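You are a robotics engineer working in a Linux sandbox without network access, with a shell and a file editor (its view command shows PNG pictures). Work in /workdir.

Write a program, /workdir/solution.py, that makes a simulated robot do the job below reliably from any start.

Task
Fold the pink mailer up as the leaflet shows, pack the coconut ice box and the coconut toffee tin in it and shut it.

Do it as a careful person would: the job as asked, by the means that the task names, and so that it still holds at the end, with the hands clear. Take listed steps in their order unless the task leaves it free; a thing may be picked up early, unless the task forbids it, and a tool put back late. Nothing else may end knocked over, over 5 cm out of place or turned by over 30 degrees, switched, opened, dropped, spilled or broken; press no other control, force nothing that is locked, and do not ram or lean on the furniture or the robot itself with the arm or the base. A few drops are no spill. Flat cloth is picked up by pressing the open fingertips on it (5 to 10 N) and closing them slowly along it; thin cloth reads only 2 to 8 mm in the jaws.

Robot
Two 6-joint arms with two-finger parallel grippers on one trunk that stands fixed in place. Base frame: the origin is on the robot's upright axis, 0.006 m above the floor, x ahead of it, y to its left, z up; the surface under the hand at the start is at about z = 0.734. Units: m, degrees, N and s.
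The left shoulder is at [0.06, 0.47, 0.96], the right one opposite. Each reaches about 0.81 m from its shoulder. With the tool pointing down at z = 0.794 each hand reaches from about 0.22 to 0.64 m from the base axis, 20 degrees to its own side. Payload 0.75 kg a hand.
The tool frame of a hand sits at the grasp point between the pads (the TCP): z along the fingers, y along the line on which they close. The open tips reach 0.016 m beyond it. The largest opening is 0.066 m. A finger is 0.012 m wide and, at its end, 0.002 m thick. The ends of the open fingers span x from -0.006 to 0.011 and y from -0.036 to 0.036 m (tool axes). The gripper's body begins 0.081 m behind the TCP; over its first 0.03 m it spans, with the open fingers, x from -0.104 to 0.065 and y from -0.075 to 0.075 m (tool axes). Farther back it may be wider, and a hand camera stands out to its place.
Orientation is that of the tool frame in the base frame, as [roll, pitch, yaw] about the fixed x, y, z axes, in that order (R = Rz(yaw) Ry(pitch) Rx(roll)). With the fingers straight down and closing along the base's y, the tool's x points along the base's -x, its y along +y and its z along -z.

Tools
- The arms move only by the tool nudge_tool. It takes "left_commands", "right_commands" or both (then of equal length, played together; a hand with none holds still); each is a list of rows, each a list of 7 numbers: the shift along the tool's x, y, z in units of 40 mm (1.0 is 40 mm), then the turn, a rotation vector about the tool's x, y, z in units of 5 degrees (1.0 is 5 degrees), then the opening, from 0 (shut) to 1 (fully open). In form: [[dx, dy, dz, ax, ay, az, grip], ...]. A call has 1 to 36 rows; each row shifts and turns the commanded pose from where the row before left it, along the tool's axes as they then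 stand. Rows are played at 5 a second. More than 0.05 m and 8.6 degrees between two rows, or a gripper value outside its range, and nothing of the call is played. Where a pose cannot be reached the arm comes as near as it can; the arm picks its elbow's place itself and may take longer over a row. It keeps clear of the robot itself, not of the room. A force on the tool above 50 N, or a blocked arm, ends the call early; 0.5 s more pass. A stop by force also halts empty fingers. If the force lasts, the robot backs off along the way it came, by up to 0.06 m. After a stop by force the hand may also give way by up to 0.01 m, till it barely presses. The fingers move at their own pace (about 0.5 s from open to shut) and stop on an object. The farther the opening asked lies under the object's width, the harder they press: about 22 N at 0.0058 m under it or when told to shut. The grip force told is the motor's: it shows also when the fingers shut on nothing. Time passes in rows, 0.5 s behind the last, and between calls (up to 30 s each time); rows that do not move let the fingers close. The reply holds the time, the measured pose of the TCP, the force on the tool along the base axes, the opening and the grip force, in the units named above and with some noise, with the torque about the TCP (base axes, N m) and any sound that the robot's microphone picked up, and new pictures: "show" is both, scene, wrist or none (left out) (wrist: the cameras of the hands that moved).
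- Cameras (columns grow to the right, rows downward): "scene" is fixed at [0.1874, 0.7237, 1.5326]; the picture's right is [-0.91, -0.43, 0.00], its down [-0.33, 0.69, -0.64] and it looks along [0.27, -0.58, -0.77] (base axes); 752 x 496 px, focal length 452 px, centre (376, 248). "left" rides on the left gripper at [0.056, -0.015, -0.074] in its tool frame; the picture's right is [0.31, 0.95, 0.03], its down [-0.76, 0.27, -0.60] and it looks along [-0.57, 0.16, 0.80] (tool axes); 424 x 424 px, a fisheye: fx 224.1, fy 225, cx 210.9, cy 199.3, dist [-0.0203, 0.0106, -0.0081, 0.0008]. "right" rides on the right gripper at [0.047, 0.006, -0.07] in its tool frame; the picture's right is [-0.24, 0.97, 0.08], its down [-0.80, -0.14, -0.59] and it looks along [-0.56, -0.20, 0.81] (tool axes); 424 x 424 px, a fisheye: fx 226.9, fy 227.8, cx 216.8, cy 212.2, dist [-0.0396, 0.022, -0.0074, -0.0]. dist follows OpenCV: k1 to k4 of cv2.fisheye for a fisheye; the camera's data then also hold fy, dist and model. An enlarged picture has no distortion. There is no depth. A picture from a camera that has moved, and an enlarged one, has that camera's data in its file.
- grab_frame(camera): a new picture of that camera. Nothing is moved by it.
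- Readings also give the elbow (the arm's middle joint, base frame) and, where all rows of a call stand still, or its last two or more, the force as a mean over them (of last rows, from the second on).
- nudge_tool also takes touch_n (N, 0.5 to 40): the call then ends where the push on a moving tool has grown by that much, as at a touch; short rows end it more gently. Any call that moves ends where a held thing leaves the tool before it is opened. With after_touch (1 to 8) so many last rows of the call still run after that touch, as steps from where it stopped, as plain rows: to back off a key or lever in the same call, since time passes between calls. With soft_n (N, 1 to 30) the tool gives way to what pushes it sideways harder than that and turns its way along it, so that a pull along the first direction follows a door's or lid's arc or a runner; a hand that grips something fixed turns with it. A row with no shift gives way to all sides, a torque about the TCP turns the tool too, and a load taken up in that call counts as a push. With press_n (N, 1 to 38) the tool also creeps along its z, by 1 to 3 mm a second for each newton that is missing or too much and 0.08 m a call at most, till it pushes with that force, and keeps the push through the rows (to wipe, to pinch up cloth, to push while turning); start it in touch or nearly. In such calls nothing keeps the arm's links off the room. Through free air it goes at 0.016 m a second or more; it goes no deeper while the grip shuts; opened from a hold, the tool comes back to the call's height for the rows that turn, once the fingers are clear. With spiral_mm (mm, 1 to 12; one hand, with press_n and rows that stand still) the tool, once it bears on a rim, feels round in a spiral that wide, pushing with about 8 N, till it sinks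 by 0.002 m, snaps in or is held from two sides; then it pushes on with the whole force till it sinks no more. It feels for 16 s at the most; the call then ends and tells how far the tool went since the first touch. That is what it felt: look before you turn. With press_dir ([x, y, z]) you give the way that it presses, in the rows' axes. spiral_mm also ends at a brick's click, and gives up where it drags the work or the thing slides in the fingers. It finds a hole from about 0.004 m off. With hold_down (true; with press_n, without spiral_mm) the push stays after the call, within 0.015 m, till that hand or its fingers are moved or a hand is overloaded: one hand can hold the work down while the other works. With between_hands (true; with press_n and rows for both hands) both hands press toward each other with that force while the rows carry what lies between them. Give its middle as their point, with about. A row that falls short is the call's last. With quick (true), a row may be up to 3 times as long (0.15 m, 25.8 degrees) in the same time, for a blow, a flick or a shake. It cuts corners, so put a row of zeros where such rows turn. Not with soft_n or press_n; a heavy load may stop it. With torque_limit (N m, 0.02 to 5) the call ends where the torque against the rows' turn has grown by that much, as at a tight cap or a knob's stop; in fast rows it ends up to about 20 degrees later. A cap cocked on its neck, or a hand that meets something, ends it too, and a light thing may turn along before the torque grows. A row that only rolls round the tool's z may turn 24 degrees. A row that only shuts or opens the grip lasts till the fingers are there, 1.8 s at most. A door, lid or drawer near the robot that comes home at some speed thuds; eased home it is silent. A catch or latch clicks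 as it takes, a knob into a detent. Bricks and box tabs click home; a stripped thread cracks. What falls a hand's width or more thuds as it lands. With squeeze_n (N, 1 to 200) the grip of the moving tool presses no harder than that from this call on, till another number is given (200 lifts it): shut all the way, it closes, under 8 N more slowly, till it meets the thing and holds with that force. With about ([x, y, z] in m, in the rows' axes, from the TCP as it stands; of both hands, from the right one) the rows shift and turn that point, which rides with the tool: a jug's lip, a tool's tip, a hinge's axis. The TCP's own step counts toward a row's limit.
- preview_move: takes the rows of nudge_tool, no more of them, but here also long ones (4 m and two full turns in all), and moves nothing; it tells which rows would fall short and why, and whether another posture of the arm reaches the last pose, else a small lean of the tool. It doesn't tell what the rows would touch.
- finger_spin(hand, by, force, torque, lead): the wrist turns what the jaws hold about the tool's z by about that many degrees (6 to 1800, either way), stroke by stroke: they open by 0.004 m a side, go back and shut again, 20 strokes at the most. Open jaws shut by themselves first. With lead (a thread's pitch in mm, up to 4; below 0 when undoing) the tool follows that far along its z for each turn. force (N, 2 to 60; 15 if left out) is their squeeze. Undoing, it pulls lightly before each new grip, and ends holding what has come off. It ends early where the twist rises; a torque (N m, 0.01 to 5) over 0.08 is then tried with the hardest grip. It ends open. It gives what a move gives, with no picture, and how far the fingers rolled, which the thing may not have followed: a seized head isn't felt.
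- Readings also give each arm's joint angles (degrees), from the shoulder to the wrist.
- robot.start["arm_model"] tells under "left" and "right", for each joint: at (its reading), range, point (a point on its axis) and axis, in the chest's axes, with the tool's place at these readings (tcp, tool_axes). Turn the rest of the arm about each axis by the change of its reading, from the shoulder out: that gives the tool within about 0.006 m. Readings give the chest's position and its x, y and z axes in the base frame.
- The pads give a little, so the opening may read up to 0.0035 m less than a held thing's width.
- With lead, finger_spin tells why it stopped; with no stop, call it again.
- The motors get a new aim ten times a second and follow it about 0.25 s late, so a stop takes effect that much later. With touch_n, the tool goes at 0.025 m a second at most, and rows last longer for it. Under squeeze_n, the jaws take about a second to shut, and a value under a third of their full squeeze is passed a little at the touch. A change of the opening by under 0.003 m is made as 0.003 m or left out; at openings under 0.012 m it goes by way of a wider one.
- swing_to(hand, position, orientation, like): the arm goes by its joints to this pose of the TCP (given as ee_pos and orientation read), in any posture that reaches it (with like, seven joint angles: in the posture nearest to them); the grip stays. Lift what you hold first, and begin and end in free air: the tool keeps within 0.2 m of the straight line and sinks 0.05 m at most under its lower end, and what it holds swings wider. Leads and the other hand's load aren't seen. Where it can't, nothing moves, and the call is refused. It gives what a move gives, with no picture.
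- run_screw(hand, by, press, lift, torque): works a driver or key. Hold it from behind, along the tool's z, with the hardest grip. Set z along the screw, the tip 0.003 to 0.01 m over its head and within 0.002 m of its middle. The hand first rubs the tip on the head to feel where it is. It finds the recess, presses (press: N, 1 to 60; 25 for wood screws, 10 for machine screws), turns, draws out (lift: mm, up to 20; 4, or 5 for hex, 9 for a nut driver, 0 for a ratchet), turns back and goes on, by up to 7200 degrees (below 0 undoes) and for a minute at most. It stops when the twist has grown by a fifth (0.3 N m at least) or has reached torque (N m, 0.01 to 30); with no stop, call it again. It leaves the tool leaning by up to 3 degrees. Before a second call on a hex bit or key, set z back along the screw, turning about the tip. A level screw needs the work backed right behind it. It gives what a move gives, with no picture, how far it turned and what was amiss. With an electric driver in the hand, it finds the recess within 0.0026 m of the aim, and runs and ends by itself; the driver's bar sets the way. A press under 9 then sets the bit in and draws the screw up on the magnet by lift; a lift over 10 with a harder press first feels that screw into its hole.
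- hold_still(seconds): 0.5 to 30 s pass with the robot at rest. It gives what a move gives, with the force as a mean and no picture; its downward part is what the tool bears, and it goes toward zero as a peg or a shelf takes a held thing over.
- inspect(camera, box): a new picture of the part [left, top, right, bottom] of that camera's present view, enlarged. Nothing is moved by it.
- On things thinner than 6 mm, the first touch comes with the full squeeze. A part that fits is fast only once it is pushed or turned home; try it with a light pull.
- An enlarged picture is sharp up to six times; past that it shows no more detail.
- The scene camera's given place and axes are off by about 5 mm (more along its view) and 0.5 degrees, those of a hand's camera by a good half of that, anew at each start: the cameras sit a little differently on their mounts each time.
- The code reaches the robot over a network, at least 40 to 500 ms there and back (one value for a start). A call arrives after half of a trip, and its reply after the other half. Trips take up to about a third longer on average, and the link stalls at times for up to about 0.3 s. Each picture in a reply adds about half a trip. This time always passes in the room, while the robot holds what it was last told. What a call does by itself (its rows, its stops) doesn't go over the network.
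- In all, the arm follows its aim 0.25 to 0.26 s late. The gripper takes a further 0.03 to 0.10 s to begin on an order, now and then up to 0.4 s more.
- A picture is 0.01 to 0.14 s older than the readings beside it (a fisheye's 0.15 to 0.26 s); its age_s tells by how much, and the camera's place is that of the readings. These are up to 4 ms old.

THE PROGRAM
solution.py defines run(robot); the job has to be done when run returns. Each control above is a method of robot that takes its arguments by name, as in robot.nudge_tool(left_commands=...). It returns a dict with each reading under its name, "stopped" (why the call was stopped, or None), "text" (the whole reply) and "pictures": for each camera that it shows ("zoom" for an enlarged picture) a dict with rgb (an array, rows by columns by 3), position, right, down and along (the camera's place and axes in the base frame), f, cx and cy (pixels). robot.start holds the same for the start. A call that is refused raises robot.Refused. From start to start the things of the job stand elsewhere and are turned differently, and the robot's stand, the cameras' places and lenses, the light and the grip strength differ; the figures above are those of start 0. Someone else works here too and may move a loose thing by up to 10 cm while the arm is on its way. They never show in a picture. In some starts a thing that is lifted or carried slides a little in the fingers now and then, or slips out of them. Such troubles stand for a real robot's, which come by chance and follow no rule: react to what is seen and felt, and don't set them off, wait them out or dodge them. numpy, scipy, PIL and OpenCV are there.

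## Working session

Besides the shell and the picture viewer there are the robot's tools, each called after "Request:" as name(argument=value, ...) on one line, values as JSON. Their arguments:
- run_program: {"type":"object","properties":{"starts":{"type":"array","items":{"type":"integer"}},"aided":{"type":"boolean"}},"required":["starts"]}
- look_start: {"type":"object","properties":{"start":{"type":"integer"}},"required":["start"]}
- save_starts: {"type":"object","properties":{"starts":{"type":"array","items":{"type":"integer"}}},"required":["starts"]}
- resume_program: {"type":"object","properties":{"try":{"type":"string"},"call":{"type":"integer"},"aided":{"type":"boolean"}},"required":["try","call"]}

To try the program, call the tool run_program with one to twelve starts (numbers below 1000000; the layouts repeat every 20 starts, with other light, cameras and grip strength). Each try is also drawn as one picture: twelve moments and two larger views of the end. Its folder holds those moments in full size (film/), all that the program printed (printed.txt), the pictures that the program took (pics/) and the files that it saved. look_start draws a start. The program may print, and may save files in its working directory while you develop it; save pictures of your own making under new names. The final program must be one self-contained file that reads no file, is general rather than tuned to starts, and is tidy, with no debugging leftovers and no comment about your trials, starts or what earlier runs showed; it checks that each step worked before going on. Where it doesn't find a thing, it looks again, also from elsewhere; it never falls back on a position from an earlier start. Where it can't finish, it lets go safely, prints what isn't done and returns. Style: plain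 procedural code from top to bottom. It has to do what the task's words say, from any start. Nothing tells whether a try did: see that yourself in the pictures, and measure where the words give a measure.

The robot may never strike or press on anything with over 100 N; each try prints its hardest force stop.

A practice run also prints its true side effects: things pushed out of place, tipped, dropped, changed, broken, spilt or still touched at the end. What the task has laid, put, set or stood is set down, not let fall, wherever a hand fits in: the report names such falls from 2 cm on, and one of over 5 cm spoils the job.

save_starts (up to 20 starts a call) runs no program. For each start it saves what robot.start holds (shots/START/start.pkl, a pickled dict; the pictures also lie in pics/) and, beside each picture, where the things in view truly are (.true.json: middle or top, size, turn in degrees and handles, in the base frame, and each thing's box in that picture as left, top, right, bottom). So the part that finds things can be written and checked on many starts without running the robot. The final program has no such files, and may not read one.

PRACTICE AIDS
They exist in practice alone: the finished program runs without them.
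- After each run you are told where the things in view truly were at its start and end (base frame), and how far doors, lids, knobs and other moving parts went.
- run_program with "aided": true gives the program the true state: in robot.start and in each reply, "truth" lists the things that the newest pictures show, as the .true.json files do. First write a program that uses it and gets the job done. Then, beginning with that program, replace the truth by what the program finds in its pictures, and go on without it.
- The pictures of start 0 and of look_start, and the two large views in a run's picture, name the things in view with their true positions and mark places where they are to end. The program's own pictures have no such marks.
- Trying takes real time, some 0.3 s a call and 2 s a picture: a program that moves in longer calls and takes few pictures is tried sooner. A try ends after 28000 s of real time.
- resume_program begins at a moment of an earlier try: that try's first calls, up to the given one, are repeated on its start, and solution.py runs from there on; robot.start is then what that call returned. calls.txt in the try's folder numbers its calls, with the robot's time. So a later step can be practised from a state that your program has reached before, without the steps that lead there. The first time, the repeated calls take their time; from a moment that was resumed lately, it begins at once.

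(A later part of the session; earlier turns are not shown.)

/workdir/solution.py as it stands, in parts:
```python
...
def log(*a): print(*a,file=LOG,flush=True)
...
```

```bash
cd /workdir && cat runs/003*/log.txt | cut -c1-260; ls runs/003*/pics | grep png | tr '\n' ' '; cat runs/003*/calls.txt | head -8 | cut -c1-200
```

```text
start 0.0 None ([0.3399, 0.0993, 1.0028], [179.5, -0.5, 179.9], [-0.6, 0.1, -1.0]) ([0.3977, -0.2578, 1.001], [-179.6, -0.6, -179.9], [-0.2, -0.5, 0.1])
away 3.0 None ([0.3034, 0.4171, 0.9979], [-179.4, -0.3, 179.9], [4.8, -0.8, 1.0]) ([0.3014, -0.4174, 0.9988], [179.8, -0.3, 179.8], [4.6, 2.4, 0.7])
clock: 3.0
left_ee_pos: [0.3034, 0.4171, 0.9979]
left_orientation: [-179.4, -0.3, 179.9]
left_contact_force: [4.8, -0.8, 1.0]
left_wrist_torque: [0.0, -0.09, 0.03]
left_gripper_width: 0.0661
left_gripper_force: 0.2
left_joint angles: [11.8, -19.3, 0.0, 121.9, 0.7, 77.6, 11.5]
left_elbow: [0.018, 0.4789, 1.2631]
right_ee_pos: [0.3014, -0.4174, 0.9988]
right_orientation: [179.8, -0.3, 179.8]
right_contact_force: [4.6, 2.4, 0.7]
right_wrist_torque: [-0.02, -0.09, -0.05]
right_gripper_width: 0.0661
right_gripper_force: 0.0
right_joint angles: [12.1, -19.7, 0.0, 122.0, 0.3, 78.0, 12.3]
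right_elbow: [0.0161, -0.479, 1.2629]
left joints allow a turn about the tool's z of: [180.0, -160.0]
right joints allow a turn about the tool's z of: [160.0, -180.0]
chest position: [-0.0, 0.0001, 0.9599]
chest axes: [[1.0, 0.0, 0.0], [0.0, 1.0, 0.0], [0.0, 0.0, 1.0]] 2.195098400115967
zero 4.3 None ([0.3029, 0.4183, 0.9973], [-179.4, -0.4, 180.0], [3.9, -1.6, 0.1]) ([0.3009, -0.4183, 0.9986], [179.8, -0.3, 179.7], [5.4, 1.8, 1.3])
zero 5.6 None ([0.3029, 0.4183, 0.9973], [-179.4, -0.4, 180.0], [4.3, -1.1, 0.8]) ([0.3009, -0.4183, 0.9986], [179.8, -0.3, 179.7], [4.5, 1.5, 0.7])
zero 6.9 None ([0.3029, 0.4183, 0.9973], [-179.4, -0.4, 180.0], [5.0, -1.8, 1.0]) ([0.3009, -0.4183, 0.9986], [179.8, -0.3, 179.7], [6.5, 1.7, 0.5])
[0.32 0.1  0.95] [0, 0, 0] 12.5 None ([0.3207, 0.1009, 0.9541], [-179.5, 0.4, -179.9], [-4.1, 4.7, -0.6]) ([0.3009, -0.4184, 0.9986], [179.8, -0.3, 179.7], [5.1, 1.2, 1.0])
[54.8, 19.8, 0.0, 83.3, 0.0, 76.3, 54.8] 0.0661 4.868969917297363
[0.32 0.1  0.85] [0, 0, 0] 16.9 None ([0.3223, 0.097, 0.86], [-179.2, 0.6, 179.9], [0.5, -0.7, 1.4]) ([0.3009, -0.4184, 0.9986], [179.8, -0.3, 179.7], [5.5, 0.3, 0.4])
[54.9, 26.7, 0.0, 91.5, 0.0, 60.9, 54.7] 0.0661 4.384608268737793
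[0.32 0.1  0.78] [0, 0, 0] 21.4 None ([0.3222, 0.096, 0.7887], [-179.2, 0.6, 179.9], [0.3, -0.4, 2.5]) ([0.3009, -0.4184, 0.9986], [179.8, -0.3, 179.7], [5.1, 1.9, 0.4])
[55.0, 34.2, 0.0, 94.1, 0.0, 50.8, 54.8] 0.0661 4.479335784912109
[0.32 0.1  0.78] [0, 0, 0] 26.3 None ([0.3233, 0.0968, 0.7879], [-179.3, 0.7, -179.8], [0.0, 0.1, 1.3]) ([0.3008, -0.4184, 0.9986], [179.8, -0.3, 179.7], [4.9, 1.9, 1.4])
[54.9, 34.3, 0.0, 94.1, -0.2, 50.6, 55.1] 0.0 4.48235821723938
[0.32 0.1  0.78] [-40, 0, 0] 30.7 None ([0.3209, 0.0968, 0.7808], [-140.0, 0.0, 179.9], [1.4, -2.2, -0.8]) ([0.3008, -0.4184, 0.9986], [179.8, -0.3, 179.7], [4.6, 0.2, 0.4])
[43.2, 30.1, 0.0, 118.6, 87.0, 28.1, -36.0] 0.0 4.790741682052612
[0.32 0.1  0.78] [0, 0, -60] 35.2 None ([0.3231, 0.0991, 0.7856], [-179.9, 0.7, 120.3], [-2.4, 4.7, 0.8]) ([0.3008, -0.4184, 0.9986], [179.8, -0.3, 179.7], [5.9, 1.4, 1.4])
[54.6, 34.5, 0.0, 94.4, 0.1, 50.6, -5.2] 0.0 4.410696268081665
[0.32 0.1  0.78] [0, -40, -60] 39.7 None ([0.3192, 0.1, 0.7731], [-180.0, 31.1, 119.9], [2.9, -3.8, -3.8]) ([0.3008, -0.4184, 0.9986], [179.8, -0.3, 179.7], [4.6, 1.6, 1.6])
[53.5, 27.4, 0.0, 120.7, 73.9, 3.5, -79.5] 0.0 4.785062789916992
[0.32 0.1  0.85] [0, -80, -90] 44.1 None ([0.3253, 0.0917, 0.8561], [-168.0, 73.1, 102.0], [-4.0, 1.8, 3.1]) ([0.3008, -0.4184, 0.9986], [179.8, -0.3, 179.7], [3.9, 1.1, 0.6])
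[35.0, 30.8, 0.0, 125.4, 115.8, 61.4, -154.2] 0.0 5.067873239517212
[0.32 0.1  0.85] [0, -80, -90] 49.3 None ([0.325, 0.0914, 0.8567], [-168.7, 73.5, 101.2], [-2.5, 1.8, 2.2]) ([0.3008, -0.4184, 0.9986], [179.8, -0.3, 179.7], [4.5, 2.8, 0.9])
[35.0, 30.9, 0.0, 125.4, 115.8, 61.8, -154.6] 0.0658 4.712095499038696
[0.32 0.1  0.85] [-80, 0, 0] 54.0 None ([0.3254, 0.0913, 0.8564], [-106.1, -2.7, -179.7], [-2.3, 1.0, 2.5]) ([0.3008, -0.4184, 0.9986], [179.8, -0.3, 179.7], [5.6, 1.5, 1.3])
[35.0, 31.0, 0.0, 125.3, 116.0, 61.8, -65.1] 0.0658 4.363994836807251
[0.32 0.1  0.85] [-80, 0, 0] 59.1 None ([0.3251, 0.0913, 0.8562], [-106.2, -3.3, -179.6], [-2.7, 1.6, 2.4]) ([0.3008, -0.4184, 0.9986], [179.8, -0.3, 179.7], [4.4, 1.0, 0.0])
[35.0, 31.0, 0.0, 125.3, 115.8, 61.8, -64.5] 0.0 4.063032150268555
{'stopped': None, 'text': 'left hand would fall short: row 1 (row 1: joint 2 at its end (1 is at the shoulder); short by 0.104 m and 0.0 degrees; no clear posture reaches the last pose from here)', 'left hand would fall short': 'row 1 (row 1: joint 2 at its en
000_left.png 000_right.png 000_scene.png 006_scene.png 007_zoom.png 008_zoom.png 009_zoom.png 010_zoom.png 011_left.png 011_scene.png 012_left.png 012_scene.png 013_left.png 013_scene.png 014_left.png 014_scene.png 015_left.png 015_scene.png 016_left.png 016_scene.png 017_left.png 017_scene.png 018_left.png 018_scene.png 019_zoom.png 020_left.png 020_scene.png 021_zoom.png 022_left.png 022_scene.png 023_zoom.png 024_left.png 024_scene.png 025_zoom.png 1 3.0 s nudge_tool
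2 4.3 s nudge_tool
3 5.6 s nudge_tool
4 6.9 s nudge_tool
5 7.0 s grab_frame
6 7.3 s inspect
7 7.6 s inspect
8 7.8 s inspect
```

```bash
cd /workdir && cat > my/mm.py <<'E'
import sys,cv2,numpy as np
def montage(files,out,cols=3,w=500,label=True):
    ims=[]
    for f in files:
        im=cv2.imread(f) if isinstance(f,str) else f
        im=cv2.resize(im,(w,int(im.shape[0]*w/im.shape[1])),interpolation=cv2.INTER_AREA if w<im.shape[1] else cv2.INTER_CUBIC)
        if label and isinstance(f,str): cv2.putText(im,f.split('/')[-1][:-4],(4,14),0,.45,(0,255,255),1)
        ims.append(im)
    rows=[]
    for i in range(0,len(ims),cols):
        r=ims[i:i+cols];h=max(x.shape[0] for x in r)
        r=[np.pad(x,((0,h-x.shape[0]),(0,0),(0,0))) for x in r]+[np.zeros((h,w,3),np.uint8)]*(cols-len(r))
        rows.append(np.hstack(r))
    cv2.imwrite(out,np.vstack(rows))
if __name__=='__main__':
    montage(sys.argv[3:],'/workdir/my/a.png',int(sys.argv[1]),int(sys.argv[2]))
E
cd runs/003*/pics; python3 ../../../my/mm.py 4 424 011_left.png 012_left.png 013_left.png 014_left.png 019_zoom.png 021_zoom.png 023_zoom.png 025_zoom.png 013_scene.png 007_zoom.png 017_scene.png 022_scene.png; python3 -c "
import pickle
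rec=pickle.load(open('../rec.pkl','rb'))
print([t['name'][12:] for t in rec[0]['truth']]);print(len(rec[1].get('truth',[])))
print([t for t in rec[0]['truth'] if 'lid' in t['name'] or 'tuck' in t['name']])
print(rec[11]['text'][-600:]); print(rec[11].keys())
for r in rec: print(len(r.get('truth',[])),[t['name'][12:] for t in r.get('truth',[]) if 'lid' in t['name'] or 'tuck' in t['name']])
"
```

```text
['', 'box', 'inside', 'ee tin', 'left inner wall', 'left wall top', ' tray', 'left outer wall', 'left back ear', 'left front ear', 'right inner wall', 'left lid wing', 'right wall top', 'back wall']
14
[{'name': 'pink mailer left lid wing', 'centre': [0.488, 0.174, 0.733], 'handles': [[0.497, 0.198, 0.733]], 'moves': 'turns', 'axis': [1.0, 0.09, 0.0], 'pivot': [0.488, 0.151, 0.733], 'now': 0.0, 'shut_open': [90.0, 0.0]}]
angles: [53.5, 27.4, 0.0, 120.7, 73.9, 3.5, -79.5]
left_elbow: [0.174, 0.316, 1.1992]
right_ee_pos: [0.3008, -0.4184, 0.9986]
right_orientation: [179.8, -0.3, 179.7]
right_contact_force: [4.6, 1.6, 1.6]
right_mean force: [4.86, 1.34, 0.73]
right_wrist_torque: [0.01, -0.09, -0.02]
right_gripper_width: 0.0661
right_gripper_force: 0.0
right_joint angles: [11.9, -19.9, 0.0, 122.1, 0.3, 78.0, 12.1]
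right_elbow: [0.0149, -0.4789, 1.262]
left joints allow a turn about the tool's z of: [90.0, -280.0]
chest position: [-0.0, 0.0001, 0.9599]
chest axes: [[1.0, 0.0, 0.0], [0.0, 1.0, 0.0], [0.0, 0.0, 1.0]]
dict_keys(['stopped', 'text', 'clock', 'left_ee_pos', 'left_orientation', 'left_contact_force', 'left_mean force', 'left_wrist_torque', 'left_gripper_width', 'left_gripper_force', 'left_joint angles', 'left_elbow', 'right_ee_pos', 'right_orientation', 'right_contact_force', 'right_mean force', 'right_wrist_torque', 'right_gripper_width', 'right_gripper_force', 'right_joint angles', 'right_elbow', "left joints allow a turn about the tool's z of", 'chest position', 'chest axes', 'truth', 'pictures'])
14 ['left lid wing']
14 ['left lid wing']
14 ['left lid wing']
14 ['left lid wing']
14 ['left lid wing']
16 ['lid', 'left lid wing']
16 ['lid', 'left lid wing']
16 ['lid', 'left lid wing']
16 ['lid', 'left lid wing']
16 ['lid', 'left lid wing']
16 ['lid', 'left lid wing']
16 ['lid', 'left lid wing']
16 ['lid', 'left lid wing']
16 ['lid', 'left lid wing']
16 ['lid', 'left lid wing']
16 ['lid', 'left lid wing']
16 ['lid', 'left lid wing']
16 ['lid', 'left lid wing']
16 ['lid', 'left lid wing']
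16 ['lid', 'left lid wing']
```

View /workdir/my/a.png

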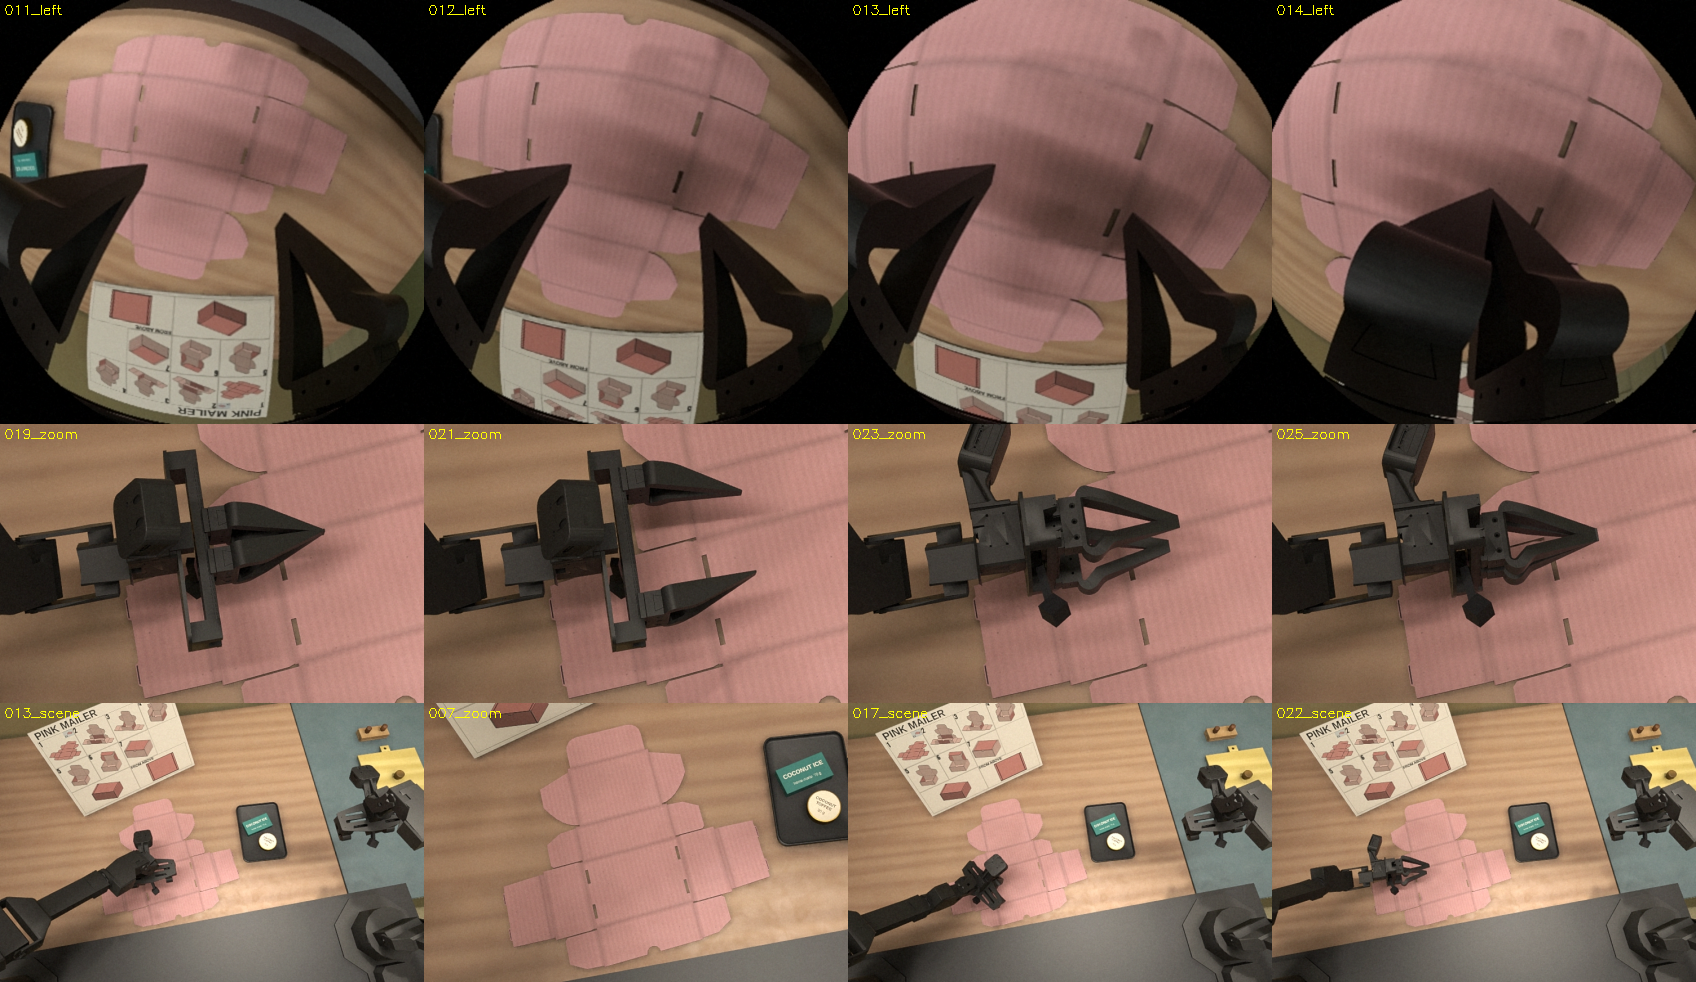

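```bash
cd /workdir && cat > my/rect.py <<'E'
import pickle,numpy as np,cv2,glob
from scipy.spatial.transform import Rotation as Rot
rec=pickle.load(open(glob.glob('runs/003*/rec.pkl')[0],'rb'))
def proj(p,X):
    d=X-p['position'];z=d@p['along']
    return np.stack([d@p['right']/z*p['f']+p['cx'],d@p['down']/z*p['f']+p['cy']],-1)
def rect(p,o,ex,ey,xr,yr,s):
    xs=np.arange(*xr,s);ys=np.arange(*yr,s)
    X=o+xs[None,:,None]*ex+ys[:,None,None]*ey
    uv=proj(p,X).astype(np.float32)
    return cv2.remap(p['rgb'][:,:,::-1].copy(),uv[...,0],uv[...,1],cv2.INTER_CUBIC)
a=np.radians(5.4)
ex=np.array([np.cos(a),np.sin(a),0]);ey=np.array([np.sin(a),-np.cos(a),0])
im=rect(rec[1]['pictures']['zoom'],np.array([.323,.063,.7345]),ex,ey,(-.14,.32),(-.24,.24),.0005)
lab=cv2.cvtColor(cv2.GaussianBlur(im,(0,0),1),cv2.COLOR_BGR2LAB).astype(float)
f=cv2.GaussianBlur(im,(0,0),1).astype(float)+1
sc=np.log(f[...,2]*f[...,0]/f[...,1]**2)
print(sc[480,280],sc[20,20])
m=(sc>(sc[470:490,270:290].mean()+sc[10:30,10:30].mean())/2).astype(np.uint8)
cs,h=cv2.findContours(m,cv2.RETR_CCOMP,cv2.CHAIN_APPROX_NONE)
cs=sorted(cs,key=cv2.contourArea)[::-1]
c=cv2.approxPolyDP(cs[0],1.6,True)[:,0]*.5+[-140,-240]
print(c.tolist())
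for c in cs[1:8]: print(np.array(cv2.boundingRect(c))*.5+[-140,-240,0,0])
cv2.imwrite('my/b.png',im)
out=[]
for k in (12,14,16,18):
    r=rec[k];R=Rot.from_euler('xyz',r['left_orientation'],degrees=True).as_matrix()
    im=rect(rec[k+1]['pictures']['zoom'],np.array(r['left_ee_pos']),R[:,2],R[:,1] if k<16 else R[:,0],(-.22,.04),(-.13,.1),.0004)
    for x in range(-220,41,20):
        cv2.line(im,(int((x+220)*2.5),0),(int((x+220)*2.5),600),(0,255,255) if x==0 else (90,140,90),1);cv2.putText(im,str(x),(int((x+220)*2.5),12),0,.4,(255,255,255),1)
    for y in range(-120,101,20):
        cv2.line(im,(0,int((y+130)*2.5)),(700,int((y+130)*2.5)),(0,255,255) if y==0 else (90,140,90),1);cv2.putText(im,str(y),(0,int((y+130)*2.5)),0,.4,(255,255,255),1)
    out.append((255*(im/255)**.6).astype(np.uint8))
cv2.imwrite('my/a.png',np.vstack([np.hstack(out[:2]),np.hstack(out[2:])]))
E
python3 my/rect.py
```

```text
0.25680967224974943 0.0
[[-41.0, -226.5], [-45.0, -223.5], [-56.0, -221.5], [-59.0, -156.5], [-62.5, -155.0], [-63.5, -152.5], [-62.5, -151.0], [-63.0, -137.5], [-64.5, -136.5], [-69.0, -140.5], [-106.0, -140.5], [-110.5, -135.0], [-121.5, -114.0], [-123.0, -90.5], [-125.5, -88.0], [-124.5, -80.5], [-125.5, -78.0], [-125.0, -66.5], [-126.0, -60.5], [-125.0, -57.0], [-125.5, -19.5], [-118.0, -15.0], [-115.0, -11.0], [-114.5, -6.5], [-116.5, -1.0], [-120.0, 2.5], [-125.0, 4.0], [-126.0, 10.0], [-125.0, 13.5], [-125.5, 68.0], [-125.0, 73.5], [-123.5, 75.0], [-122.5, 80.0], [-122.0, 99.5], [-111.0, 120.5], [-106.5, 126.0], [-71.0, 126.0], [-66.0, 122.5], [-64.0, 123.5], [-64.0, 140.0], [-61.0, 141.0], [-59.5, 143.0], [-59.0, 176.0], [-57.5, 186.5], [-57.0, 206.5], [-56.0, 207.5], [-48.0, 208.0], [-44.0, 210.5], [-38.0, 211.5], [-26.5, 211.5], [-23.5, 208.5], [-3.0, 208.0], [-0.5, 209.0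], [1.0, 208.0], [10.5, 208.0], [18.0, 211.5], [32.5, 211.5], [35.5, 208.5], [43.0, 208.5], [45.5, 207.0], [48.5, 142.5], [53.0, 140.5], [53.0, 124.0], [55.0, 123.0], [57.5, 126.0], [62.5, 127.0], [65.0, 126.0], [95.5, 126.5], [97.5, 125.5], [98.5, 122.0], [101.0, 120.0], [100.5, 118.5], [110.5, 103.0], [112.5, 77.0], [115.0, 73.5], [116.0, 68.5], [125.0, 88.5], [135.0, 100.0], [147.5, 110.5], [164.0, 120.5], [198.0, 120.5], [201.0, 115.0], [202.0, 109.0], [206.0, 102.0], [207.0, 96.5], [210.0, 91.0], [217.5, 68.0], [223.5, 67.0], [225.0, 62.5], [227.0, 61.0], [257.5, 62.0], [268.5, 60.0], [275.0, 55.5], [280.0, 48.5], [282.0, 34.5], [281.5, -16.5], [282.5, -20.0], [282.5, -44.0], [281.5, -48.5], [282.5, -52.0], [281.0, -54.0], [281.0, -60.0], [278.0, -65.0], [269.5, -72.0], [263.5, -74.0], [237.5, -75.0], [227.5, -74.0], [225.5, -76.0], [226.0, -78.0], [223.5, -80.0], [218.5, -79.5], [216.5, -87.5], [211.5, -98.0], [211.5, -101.0], [209.5, -103.5], [209.5, -106.5], [204.5, -118.5], [203.0, -125.5], [200.0, -132.0], [197.0, -133.5], [184.5, -133.0], [178.5, -134.5], [175.0, -133.0], [165.5, -133.5], [160.5, -131.5], [139.0, -116.5], [131.0, -108.0], [122.0, -95.5], [117.0, -81.5], [112.0, -92.0], [111.5, -114.0], [97.5, -139.5], [60.0, -140.0], [55.5, -136.5], [53.5, -137.5], [53.5, -154.0], [49.0, -156.0], [50.0, -161.5], [49.0, -162.5], [47.5, -215.5], [46.5, -217.0], [47.5, -220.5], [46.0, -222.5], [37.5, -222.5], [34.0, -225.5], [21.0, -225.5], [8.5, -222.0], [-21.5, -222.0], [-26.0, -226.0], [-37.5, -225.5]]
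[-46.5  67.5  23.5   6. ]
[13.  67.5 23.5  5.5]
[-46.5 -87.   24.    5.5]
[ 13.5 -87.5  23.5   6.5]
[-65.5  75.5   3.    6. ]
[-64.5 -94.    3.    5. ]
[ 52.5 -93.    3.    4. ]
```

View /workdir/my/a.png

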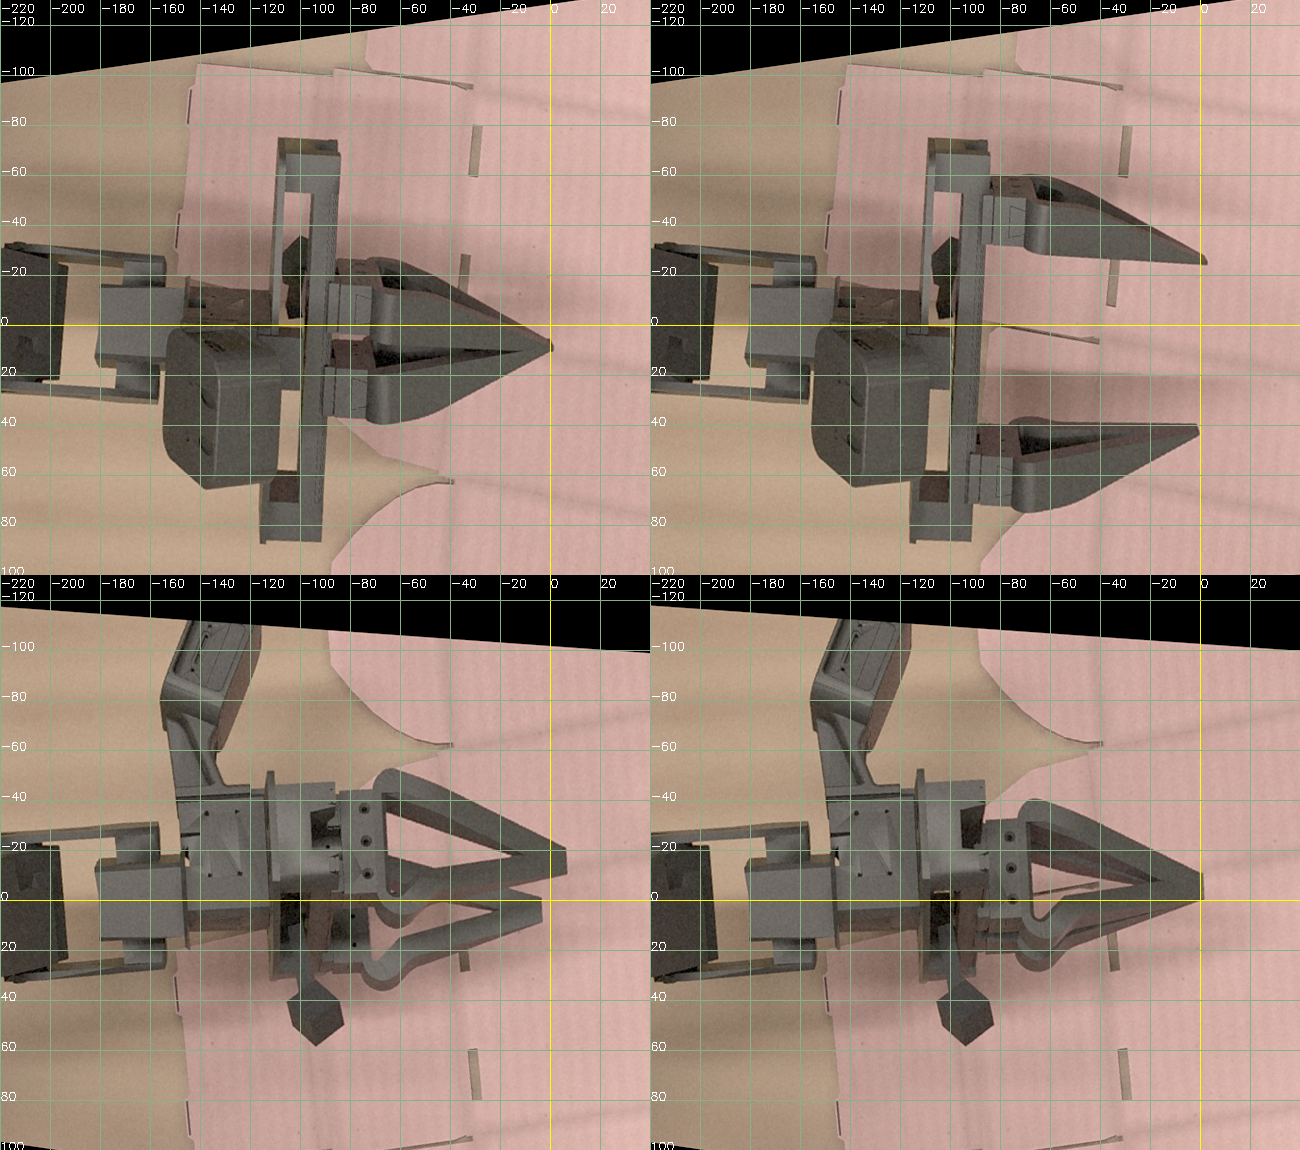

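View /workdir/my/b.png

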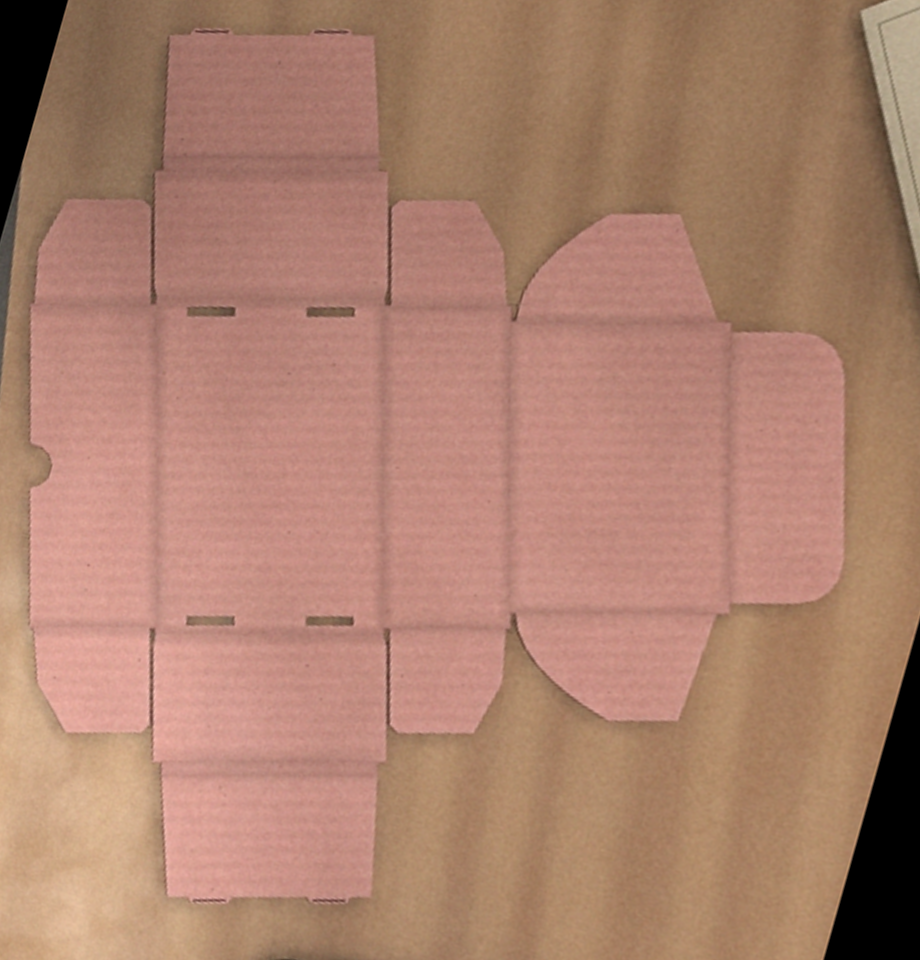

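```bash
cd /workdir
cat > my/lib0.py <<'E'
import numpy as np, cv2, json, pickle, time
from scipy.spatial.transform import Rotation as Rot
LOG=open('log.txt','w')
np.set_printoptions(precision=1,suppress=True,linewidth=200)
def log(*a): print(*a,file=LOG,flush=True)
S={}
REC=[]
def unit(v): v=np.array(v,float); return v/np.linalg.norm(v)
def T(p,R=np.eye(3)):
    M=np.eye(4);M[:3,:3]=R;M[:3,3]=p;return M
def rz(a): return Rot.from_euler('z',a,degrees=True).as_matrix()
def read(r,h): return T(r[h+'_ee_pos'],Rot.from_euler('xyz',r[h+'_orientation'],degrees=True).as_matrix())
def frame(z,y):
    z=unit(z);x=unit(np.cross(y,z));return np.column_stack([x,np.cross(z,x),z])
def lean(az,tilt,yaz):
    "hand body leans toward azimuth az by tilt; tool y has azimuth yaz before leaning"
    R=frame([0,0,-1],rz(yaz)[:,0])
    return Rot.from_rotvec(np.radians(tilt)*rz(az+90)[:,0]).as_matrix()@R
def init(robot):
    s=robot.start;S.update(robot=robot,r=s,cmd={h:read(s,h) for h in('left','right')},grip={h:min(1,s[h+'_gripper_width']/.066) for h in('left','right')})
    if 'truth' in s: truth(s)
def truth(r,tag=''):
    t={x['name'].replace('pink mailer ',''):x for x in r['truth']}
    if 'pink mailer' in t:
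        m=t['pink mailer'];S['M']=T([*m['centre'][:2],S['M'][2,3] if 'M' in S else m['foot_top_z'][0]],rz(m['yaw']+90))
        log('   T',tag,m['centre'],m['yaw']+90,m['tilt'],{''.join(w[0] for w in k.split()):v['now'] for k,v in t.items() if 'now' in v and abs(v['now'])>.5})
    return t
def tip(p,R,off=(0,0,16)):
    "TCP pose (base) that puts tool point off (mm) at mailer point p (mm) with mailer-frame orientation R"
    return S['M']@T(np.array(p)/1000-R@np.array(off)/1000,R)
def where(h,off=(0,0,16),cmd=False):
    return (np.linalg.inv(S['M'])@(S['cmd'][h] if cmd else read(S['r'],h))@[*(np.array(off)/1000),1])[:3]*1000
def line(A,B,step=.02,turn=6,n=None):
    w=Rot.from_matrix(A[:3,:3].T@B[:3,:3]).as_rotvec()
    n=n or max(1,int(np.ceil(max(np.linalg.norm(B[:3,3]-A[:3,3])/step,np.degrees(np.linalg.norm(w))/turn))))
    return [T(A[:3,3]+(B[:3,3]-A[:3,3])*i/n,A[:3,:3]@Rot.from_rotvec(w*i/n).as_matrix()) for i in range(1,n+1)]
def play(paths,grip={},tag='',**kw):
    n=max(len(p) for p in paths.values());S['grip'].update(grip)
    for a in range(0,n,36):
        args={}
        for h,p in paths.items():
            p=(p+[p[-1]]*n)[a:min(n,a+36)];rows=[]
            for B in p:
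                D=np.linalg.inv(S['cmd'][h])@B;S['cmd'][h]=B
                rows.append([*map(float,D[:3,3]/.04),*map(float,Rot.from_matrix(D[:3,:3]).as_rotvec(degrees=True)/5),float(S['grip'][h])])
            args[h+'_commands']=rows
        k=dict(kw)
        if a+36<n: k.pop('show',None)
        r=S['r']=S['robot'].nudge_tool(**args,**k)
        r['cmd']=dict(S['cmd']);r['tag']=tag;REC.append(r)
        if r['stopped']: break
    extra=[l for l in r['text'].split('\n') if not l.startswith(('left_','right_','clock','chest','left joints','right joints'))]
    for h in paths: log(len(REC),tag,h[0],'cmd',where(h,cmd=True),'at',where(h),'F',S['M'][:3,:3].T@r[h+'_contact_force'],'w',r[h+'_gripper_width'],'q',np.delete(r[h+'_joint angles'],2).round(),r['stopped'] or '',extra or '')
    if 'truth' in r and kw.get('show'): 
        M=S['M'];truth(r);S['Mt']=S['M'];S['M']=M
    return r
def go(h,B,g=None,step=.02,turn=6,hold=0,**kw):
    p=line(S['cmd'][h],B,step,turn)
    return play({h:p+[B]*hold},{} if g is None else {h:g},**kw)
def zoom(p,size,name=None):
    c=S.get('scene') or S['robot'].start['pictures']['scene'];d=(S['M']@[*(np.array(p)/1000),1])[:3]-c['position'];z=d@c['along']
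    u=d@c['right']/z*c['f']+c['cx'];v=d@c['down']/z*c['f']+c['cy'];s=size/1000/z*c['f']/2
    r=S['robot'].inspect(camera='scene',box=[float(x) for x in(max(0,u-s*1.5),max(0,v-s),min(752,u+s*1.5),min(496,v+s))]);REC.append(r)
    if 'truth' in r: M=S['M'];truth(r,len(REC));S['Mt']=S['M'];S['M']=M
    return r
def save(): pickle.dump([S['robot'].start]+REC,open('rec.pkl','wb'))
E
cat > my/e1.py <<'E'
def run(robot):
    init(robot)
    Rr=lean(-100,30,90)
    Rl=lean(90,45,90)
    play({'right':line(S['cmd']['right'],tip([0,-40,60],Rr)),'left':line(S['cmd']['left'],tip([0,240,100],lean(90,0,90)))},{'left':0,'right':0})
    for z in (20,10,0,-5,-10,-20,-30):
        go('right',tip([0,-40,z],Rr),step=.005,tag='down')
        go('right',tip([0,-40,z],Rr),hold=2,tag='zero')
    go('right',tip([0,-40,30],Rr),step=.01,tag='up')
    go('right',tip([0,-40,-30],Rr),step=.004,touch_n=4,tag='touch')
    S['cmd']['right']=read(S['r'],'right')
    go('right',S['cmd']['right'],hold=2,tag='zero')
    go('right',tip([0,-40,30],Rr),step=.01,tag='up')
    go('right',tip([0,-40,-15],Rr),step=.005,tag='down')
    Rl=lean(90,0,90)
    for k,Rl in enumerate([lean(90,0,90),lean(90,30,90)]):
        go('left',tip([0,240,30],Rl))
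        go('left',tip([0,240,-10],Rl),step=.005,show='wrist')
        for v in (220,210,200):
            go('left',tip([0,v,-5],Rl),step=.004);zoom([0,180,0],160)
        for v,z in ((200,5),(198,15),(192,30)):
            go('left',tip([0,v,z],Rl),step=.003);zoom([0,180,0],160)
        go('left',tip([0,240,30],Rl),show='wrist')
    save()
E
cat my/lib0.py my/e1.py > solution.py
```

```text
(no output)
```

Request:
run_program(starts=[18], aided=true)

```text
start 18: the program ran to its end; ended at 65 s after 50 calls; force stops 1, the hardest at 59 N; side effects: gift is still touched; picture: runs/004_start18/film.png
truly, at the start (base frame, m): pink mailer middle [0.323, 0.063, 0.733], turned -85.0 degrees; coconut ice box middle [0.456, -0.249, 0.745], turned -77.0 degrees; pink mailer inside top [0.327, 0.063, 0.734], turned -85.0 degrees; coconut toffee tin middle [0.392, -0.268, 0.745], turned -129.0 degrees; black sweets tray middle [0.434, -0.258, 0.737], turned -94.0 degrees; pink mailer back wall middle [0.411, 0.071, 0.733], turned to -0.0 degrees (shut 90.0, open 0.0); pink mailer left outer wall middle [0.312, 0.177, 0.733], turned to -0.0 degrees (shut 90.0, open 0.0); pink mailer left back ear middle [0.399, 0.175, 0.733], turned to 0.0 degrees (shut 90.0, open 0.0); pink mailer front wall middle [0.236, 0.054, 0.733], turned to 0.0 degrees (shut 90.0, open 0.0); pink mailer left wall top middle [0.309, 0.212, 0.733], turned to 0.0 degrees (shut 90.0, open 0.0); pink mailer left front ear middle [0.227, 0.159, 0.733], turned to -0.0 degrees (shut 90.0, open 0.0); pink mailer left inner wall middle [0.306, 0.246, 0.733], turned to 0.0 degrees (shut 90.0, open 0.0); pink mailer right inner wall middle [0.34, -0.121, 0.733], turned to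 0.0 degrees (shut 90.0, open 0.0); pink mailer right outer wall middle [0.334, -0.052, 0.733], turned to -0.0 degrees (shut 90.0, open 0.0); pink mailer right back ear middle [0.419, -0.034, 0.733], turned to 0.0 degrees (shut 90.0, open 0.0); pink mailer lid middle [0.497, 0.079, 0.733], turned to -0.0 degrees (shut 90.0, open 0.0)
truly, at the end (base frame, m): pink mailer middle [0.323, 0.062, 0.733], turned -84.0 degrees; coconut ice box middle [0.456, -0.249, 0.745], turned -77.0 degrees; pink mailer inside top [0.327, 0.063, 0.734], turned -84.0 degrees; coconut toffee tin middle [0.392, -0.268, 0.745], turned -129.0 degrees; pink mailer right outer wall middle [0.334, -0.052, 0.733], turned to 0.0 degrees (shut 90.0, open 0.0); pink mailer front wall middle [0.235, 0.054, 0.733], turned to 0.0 degrees (shut 90.0, open 0.0); pink mailer left inner wall middle [0.305, 0.245, 0.734], turned to 1.0 degrees (shut 90.0, open 0.0); pink mailer back wall middle [0.41, 0.071, 0.733], turned to -0.0 degrees (shut 90.0, open 0.0); pink mailer right front ear middle [0.247, -0.051, 0.733], turned to 0.0 degrees (shut 90.0, open 0.0); pink mailer right wall top middle [0.337, -0.087, 0.733], turned to -0.0 degrees (shut 90.0, open 0.0); pink mailer right back ear middle [0.419, -0.034, 0.733], turned to 0.0 degrees (shut 90.0, open 0.0); pink mailer left wall top middle [0.308, 0.211, 0.733], turned to 1.0 degrees (shut 90.0, open 0.0); pink mailer right inner wall middle [0.341, -0.121, 0.733], turned to -0.0 degrees (shut 90.0, open 0.0); pink mailer left outer wall middle [0.312, 0.177, 0.733], turned to -0.0 degrees (shut 90.0, open 0.0); pink mailer left front ear middle [0.226, 0.158, 0.733], turned to 0.0 degrees (shut 90.0, open 0.0); pink mailer left back ear middle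 [0.399, 0.175, 0.733], turned to 0.0 degrees (shut 90.0, open 0.0)
truly, parts that move: pink mailer back wall turns from 90 (shut) to 0 (open) degrees: -0 at the start, -0 to -0 on the way, -0 at the end; pink mailer left outer wall turns from 90 (shut) to 0 (open) degrees: -0 at the start, -0 to 0.3 on the way, -0 at the end; pink mailer left back ear turns from 90 (shut) to 0 (open) degrees: 0 at the start, 0 to 0 on the way, 0 at the end; pink mailer front wall turns from 90 (shut) to 0 (open) degrees: 0 at the start, 0 to 0 on the way, 0 at the end; pink mailer left wall top turns from 90 (shut) to 0 (open) degrees: 0 at the start, 0 to 1 on the way, 1 at the end; pink mailer left front ear turns from 90 (shut) to 0 (open) degrees: -0 at the start, -0 to -0 on the way, 0 at the end; pink mailer left inner wall turns from 90 (shut) to 0 (open) degrees: 0 at the start, 0 to 1 on the way, 1 at the end; pink mailer right inner wall turns from 90 (shut) to 0 (open) degrees: 0 at the start, 0 to 0 on the way, -0 at the end
```

```bash
cd /workdir && cat runs/004*/log.txt | cut -c1-260
```

```text
   T  [0.323, 0.063, 0.733] 5.0 0 {}
1  r cmd [  0. -40.  60.] at [ -0.  -44.3  62.6] F [-3.5 -3.4  1.6] w 0.0 q [56. 36. 92. 29. 29. 29.]  
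1  l cmd [  0. 240. 100.] at [  1.5 238.9  98.2] F [ 3.9 -3.1 -1.1] w 0.0 q [ 34.   5. 130.   0.  46.  39.]  
2 down r cmd [  0. -40.  20.] at [  0.3 -43.6  22. ] F [-3.1 -3.6  3.1] w 0.0 q [56. 41. 92. 34. 24. 22.]  
3 zero r cmd [  0. -40.  20.] at [  0.3 -43.6  22. ] F [-2.4 -3.5  2.2] w 0.0 q [56. 41. 92. 34. 24. 22.]  
4 down r cmd [  0. -40.  10.] at [  0.1 -43.2  12. ] F [-2.7 -2.6  3.1] w 0.0 q [56. 43. 92. 36. 24. 20.]  
5 zero r cmd [  0. -40.  10.] at [  0.1 -43.1  11.9] F [-1.9 -3.3  3.7] w 0.0 q [56. 43. 92. 36. 23. 20.]  
6 down r cmd [  0. -40.  -0.] at [  1.1 -42.2   5.3] F [-3.1 -4.1  4.1] w 0.0 q [56. 44. 91. 38. 23. 19.]  
7 zero r cmd [  0. -40.  -0.] at [  1.1 -42.2   5.2] F [-3.2 -3.9  4.9] w 0.0 q [56. 44. 91. 38. 23. 19.]  
8 down r cmd [  0. -40.  -5.] at [  1.9 -40.9   4.9] F [-5.3 -5.8  8. ] w 0.0 q [56. 44. 91. 38. 22. 18.]  
9 zero r cmd [  0. -40.  -5.] at [  1.9 -40.9   4.9] F [-4.3 -7.1  8.7] w 0.0 q [56. 44. 91. 38. 22. 18.]  
10 down r cmd [  0. -40. -10.] at [  3.6 -38.2   5. ] F [-6.3 -9.6 15.1] w 0.0 q [56. 44. 91. 39. 22. 17.]  
11 zero r cmd [  0. -40. -10.] at [  3.6 -38.    5. ] F [-5.8 -9.3 15.2] w 0.0 q [56. 44. 91. 39. 22. 17.]  
12 down r cmd [  0. -40. -20.] at [  6.  -34.9   4.7] F [ -8.3 -11.2  22.6] w 0.0 q [56. 45. 90. 41. 22. 16.]  
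13 zero r cmd [  0. -40. -20.] at [  6.1 -34.8   4.8] F [ -8.  -11.2  22.3] w 0.0 q [56. 45. 90. 41. 21. 16.]  
14 down r cmd [  0. -40. -30.] at [  8.6 -31.    4.7] F [ -9.  -14.4  27.2] w 0.0 q [56. 45. 90. 43. 21. 13.]  
15 zero r cmd [  0. -40. -30.] at [  8.6 -30.9   4.7] F [ -9.  -14.3  28.4] w 0.0 q [56. 45. 90. 43. 21. 13.]  
16 up r cmd [  0. -40.  30.] at [ -0.4 -44.2  12.1] F [ 2.7  3.2 -4.3] w 0.0 q [56. 43. 91. 33. 25. 24.]  
17 touch r cmd [  0. -40. -30.] at [  3.2 -39.9   5.2] F [1.3 3.2 1.8] w 0.0 q [56. 44. 91. 38. 23. 19.] stopped in row 10 (right hand): the force on the tool changed by as much as was asked; the commanded pose now lies on the row's line, as far along as the t
18 zero r cmd [  3.2 -39.9   5.2] at [  3.1 -41.3   5. ] F [-0.3  2.3  2.7] w 0.0 q [56. 44. 91. 36. 23. 21.]  
19 up r cmd [  0. -40.  30.] at [ -1.8 -45.   17.2] F [ 2.9  5.2 -2.7] w 0.0 q [56. 42. 91. 33. 26. 24.]  
20 down r cmd [  0. -40. -15.] at [  1.6 -39.2   4.7] F [-5.1 -8.5 14.2] w 0.0 q [56. 44. 91. 40. 22. 16.]  
21  l cmd [  0. 240.  30.] at [  3.8 236.1  32.9] F [ 0.2 -1.1  1.4] w 0.0 q [ 35.  16. 132.   1.  32.  39.]  
22  l cmd [  0. 240. -10.] at [  2.8 236.8  -0.2] F [-10.1   9.7  34.6] w 0.0 q [ 35.  22. 132.   1.  26.  39.]  
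   T  [0.323, 0.062, 0.733] 5.0 0 {}
23  l cmd [  0. 220.  -5.] at [  3.  229.7   0. ] F [-3.6 17.2 20.3] w 0.0 q [ 36.  23. 130.  -0.  28.  42.]  
   T 24 [0.323, 0.062, 0.733] 5.0 0 {}
25  l cmd [  0. 210.  -5.] at [  3.3 218.7   0.3] F [-4.3 16.5 22. ] w 0.0 q [ 37.  23. 129.  -0.  29.  43.]  
   T 26 [0.323, 0.062, 0.733] 5.0 0 {}
27  l cmd [  0. 200.  -5.] at [  4.3 209.7   0.2] F [-5.4 21.  25. ] w 0.0 q [ 38.  24. 127.  -0.  30.  44.]  
   T 28 [0.323, 0.062, 0.733] 5.0 0 {}
29  l cmd [  0. 200.   5.] at [  4.1 210.    0.7] F [ 4.3  9.1 -1.1] w 0.0 q [ 38.  24. 127.  -0.  30.  44.]  
   T 30 [0.323, 0.062, 0.733] 6.0 0 {}
31  l cmd [  0. 198.  15.] at [ -2.1 210.    2.7] F [1.1 6.8 0.2] w 0.0 q [ 39.  24. 126.  -0.  33.  44.]  
   T 32 [0.323, 0.062, 0.733] 6.0 0 {}
33  l cmd [  0. 192.  30.] at [ -3.8 198.7  18.8] F [ 0.9  0.3 -5. ] w 0.0 q [ 41.  22. 126.   0.  35.  45.]  
   T 34 [0.323, 0.062, 0.733] 6.0 0 {'liw': 1.0, 'lwt': 1.0}
35  l cmd [  0. 240.  30.] at [ -2.3 239.6  22.8] F [ 3.6 -3.1 -3.8] w 0.0 q [ 35.  18. 132.   0.  32.  39.]  
   T  [0.323, 0.062, 0.733] 6.0 0 {'liw': 1.0, 'lwt': 1.0}
36  l cmd [ -0. 240.  30.] at [  5.  237.1  32.4] F [ 1.4 -0.4  2.3] w 0.0 q [ 15.  16. 143.  72.  29. -48.]  
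37  l cmd [ -0. 240. -10.] at [  2.4 236.5  -0.2] F [-14.6  16.5  39.6] w 0.0 q [ 15.  24. 143.  88.  29. -67.]  
   T  [0.323, 0.062, 0.733] 6.0 0 {'liw': 1.0, 'lwt': 1.0}
38  l cmd [ -0. 220.  -5.] at [  2.2 236.5  -0.1] F [-2.7  6.3 11.2] w 0.0 q [ 15.  24. 143.  89.  29. -66.] stopped in row 4 (left hand): the force on the tool passed its limit at 59 N (the readings are from after the stop); the commanded pose is now the meas
   T 39 [0.323, 0.062, 0.733] 6.0 0 {'liw': 1.0, 'lwt': 1.0}
40  l cmd [  0. 210.  -5.] at [ -0.2 227.4   0.3] F [-2.4  0.8  0.5] w 0.0 q [ 17.  24. 143.  90.  28. -64.]  ['stops so far: 1, the hardest at 59 N']
   T 41 [0.323, 0.062, 0.733] 6.0 0 {'liw': 1.0, 'lwt': 1.0}
42  l cmd [  0. 200.  -5.] at [  2.6 217.5   2.1] F [-2.6  1.3  1.9] w 0.0 q [ 19.  24. 142.  90.  28. -63.]  ['stops so far: 1, the hardest at 59 N']
   T 43 [0.323, 0.062, 0.733] 6.0 0 {'liw': 1.0, 'lwt': 1.0}
44  l cmd [  0. 200.   5.] at [ -1.2 218.9   3.5] F [ 2.3  0.1 -3.9] w 0.0 q [ 19.  24. 142.  86.  28. -58.]  ['stops so far: 1, the hardest at 59 N']
   T 45 [0.323, 0.062, 0.733] 6.0 0 {'liw': 1.0, 'lwt': 1.0}
46  l cmd [  0. 198.  15.] at [ -0.4 216.6  13.5] F [ 1.9 -1.1 -4.6] w 0.0 q [ 19.  21. 142.  83.  28. -54.]  ['stops so far: 1, the hardest at 59 N']
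   T 47 [0.323, 0.062, 0.733] 6.0 0 {'liw': 1.0, 'lwt': 1.0}
48  l cmd [ -0. 192.  30.] at [ -0.7 212.9  27.3] F [ 1.1 -1.  -4.5] w 0.0 q [ 20.  18. 142.  77.  28. -46.]  ['stops so far: 1, the hardest at 59 N']
   T 49 [0.323, 0.062, 0.733] 6.0 0 {'liw': 1.0, 'lwt': 1.0}
50  l cmd [ -0. 240.  30.] at [  0.9 256.6  29.3] F [ 2.8 -1.2 -4.1] w 0.0 q [ 10.  16. 145.  72.  31. -52.]  ['stops so far: 1, the hardest at 59 N']
   T  [0.323, 0.062, 0.733] 6.0 0 {'liw': 1.0, 'lwt': 1.0}
```

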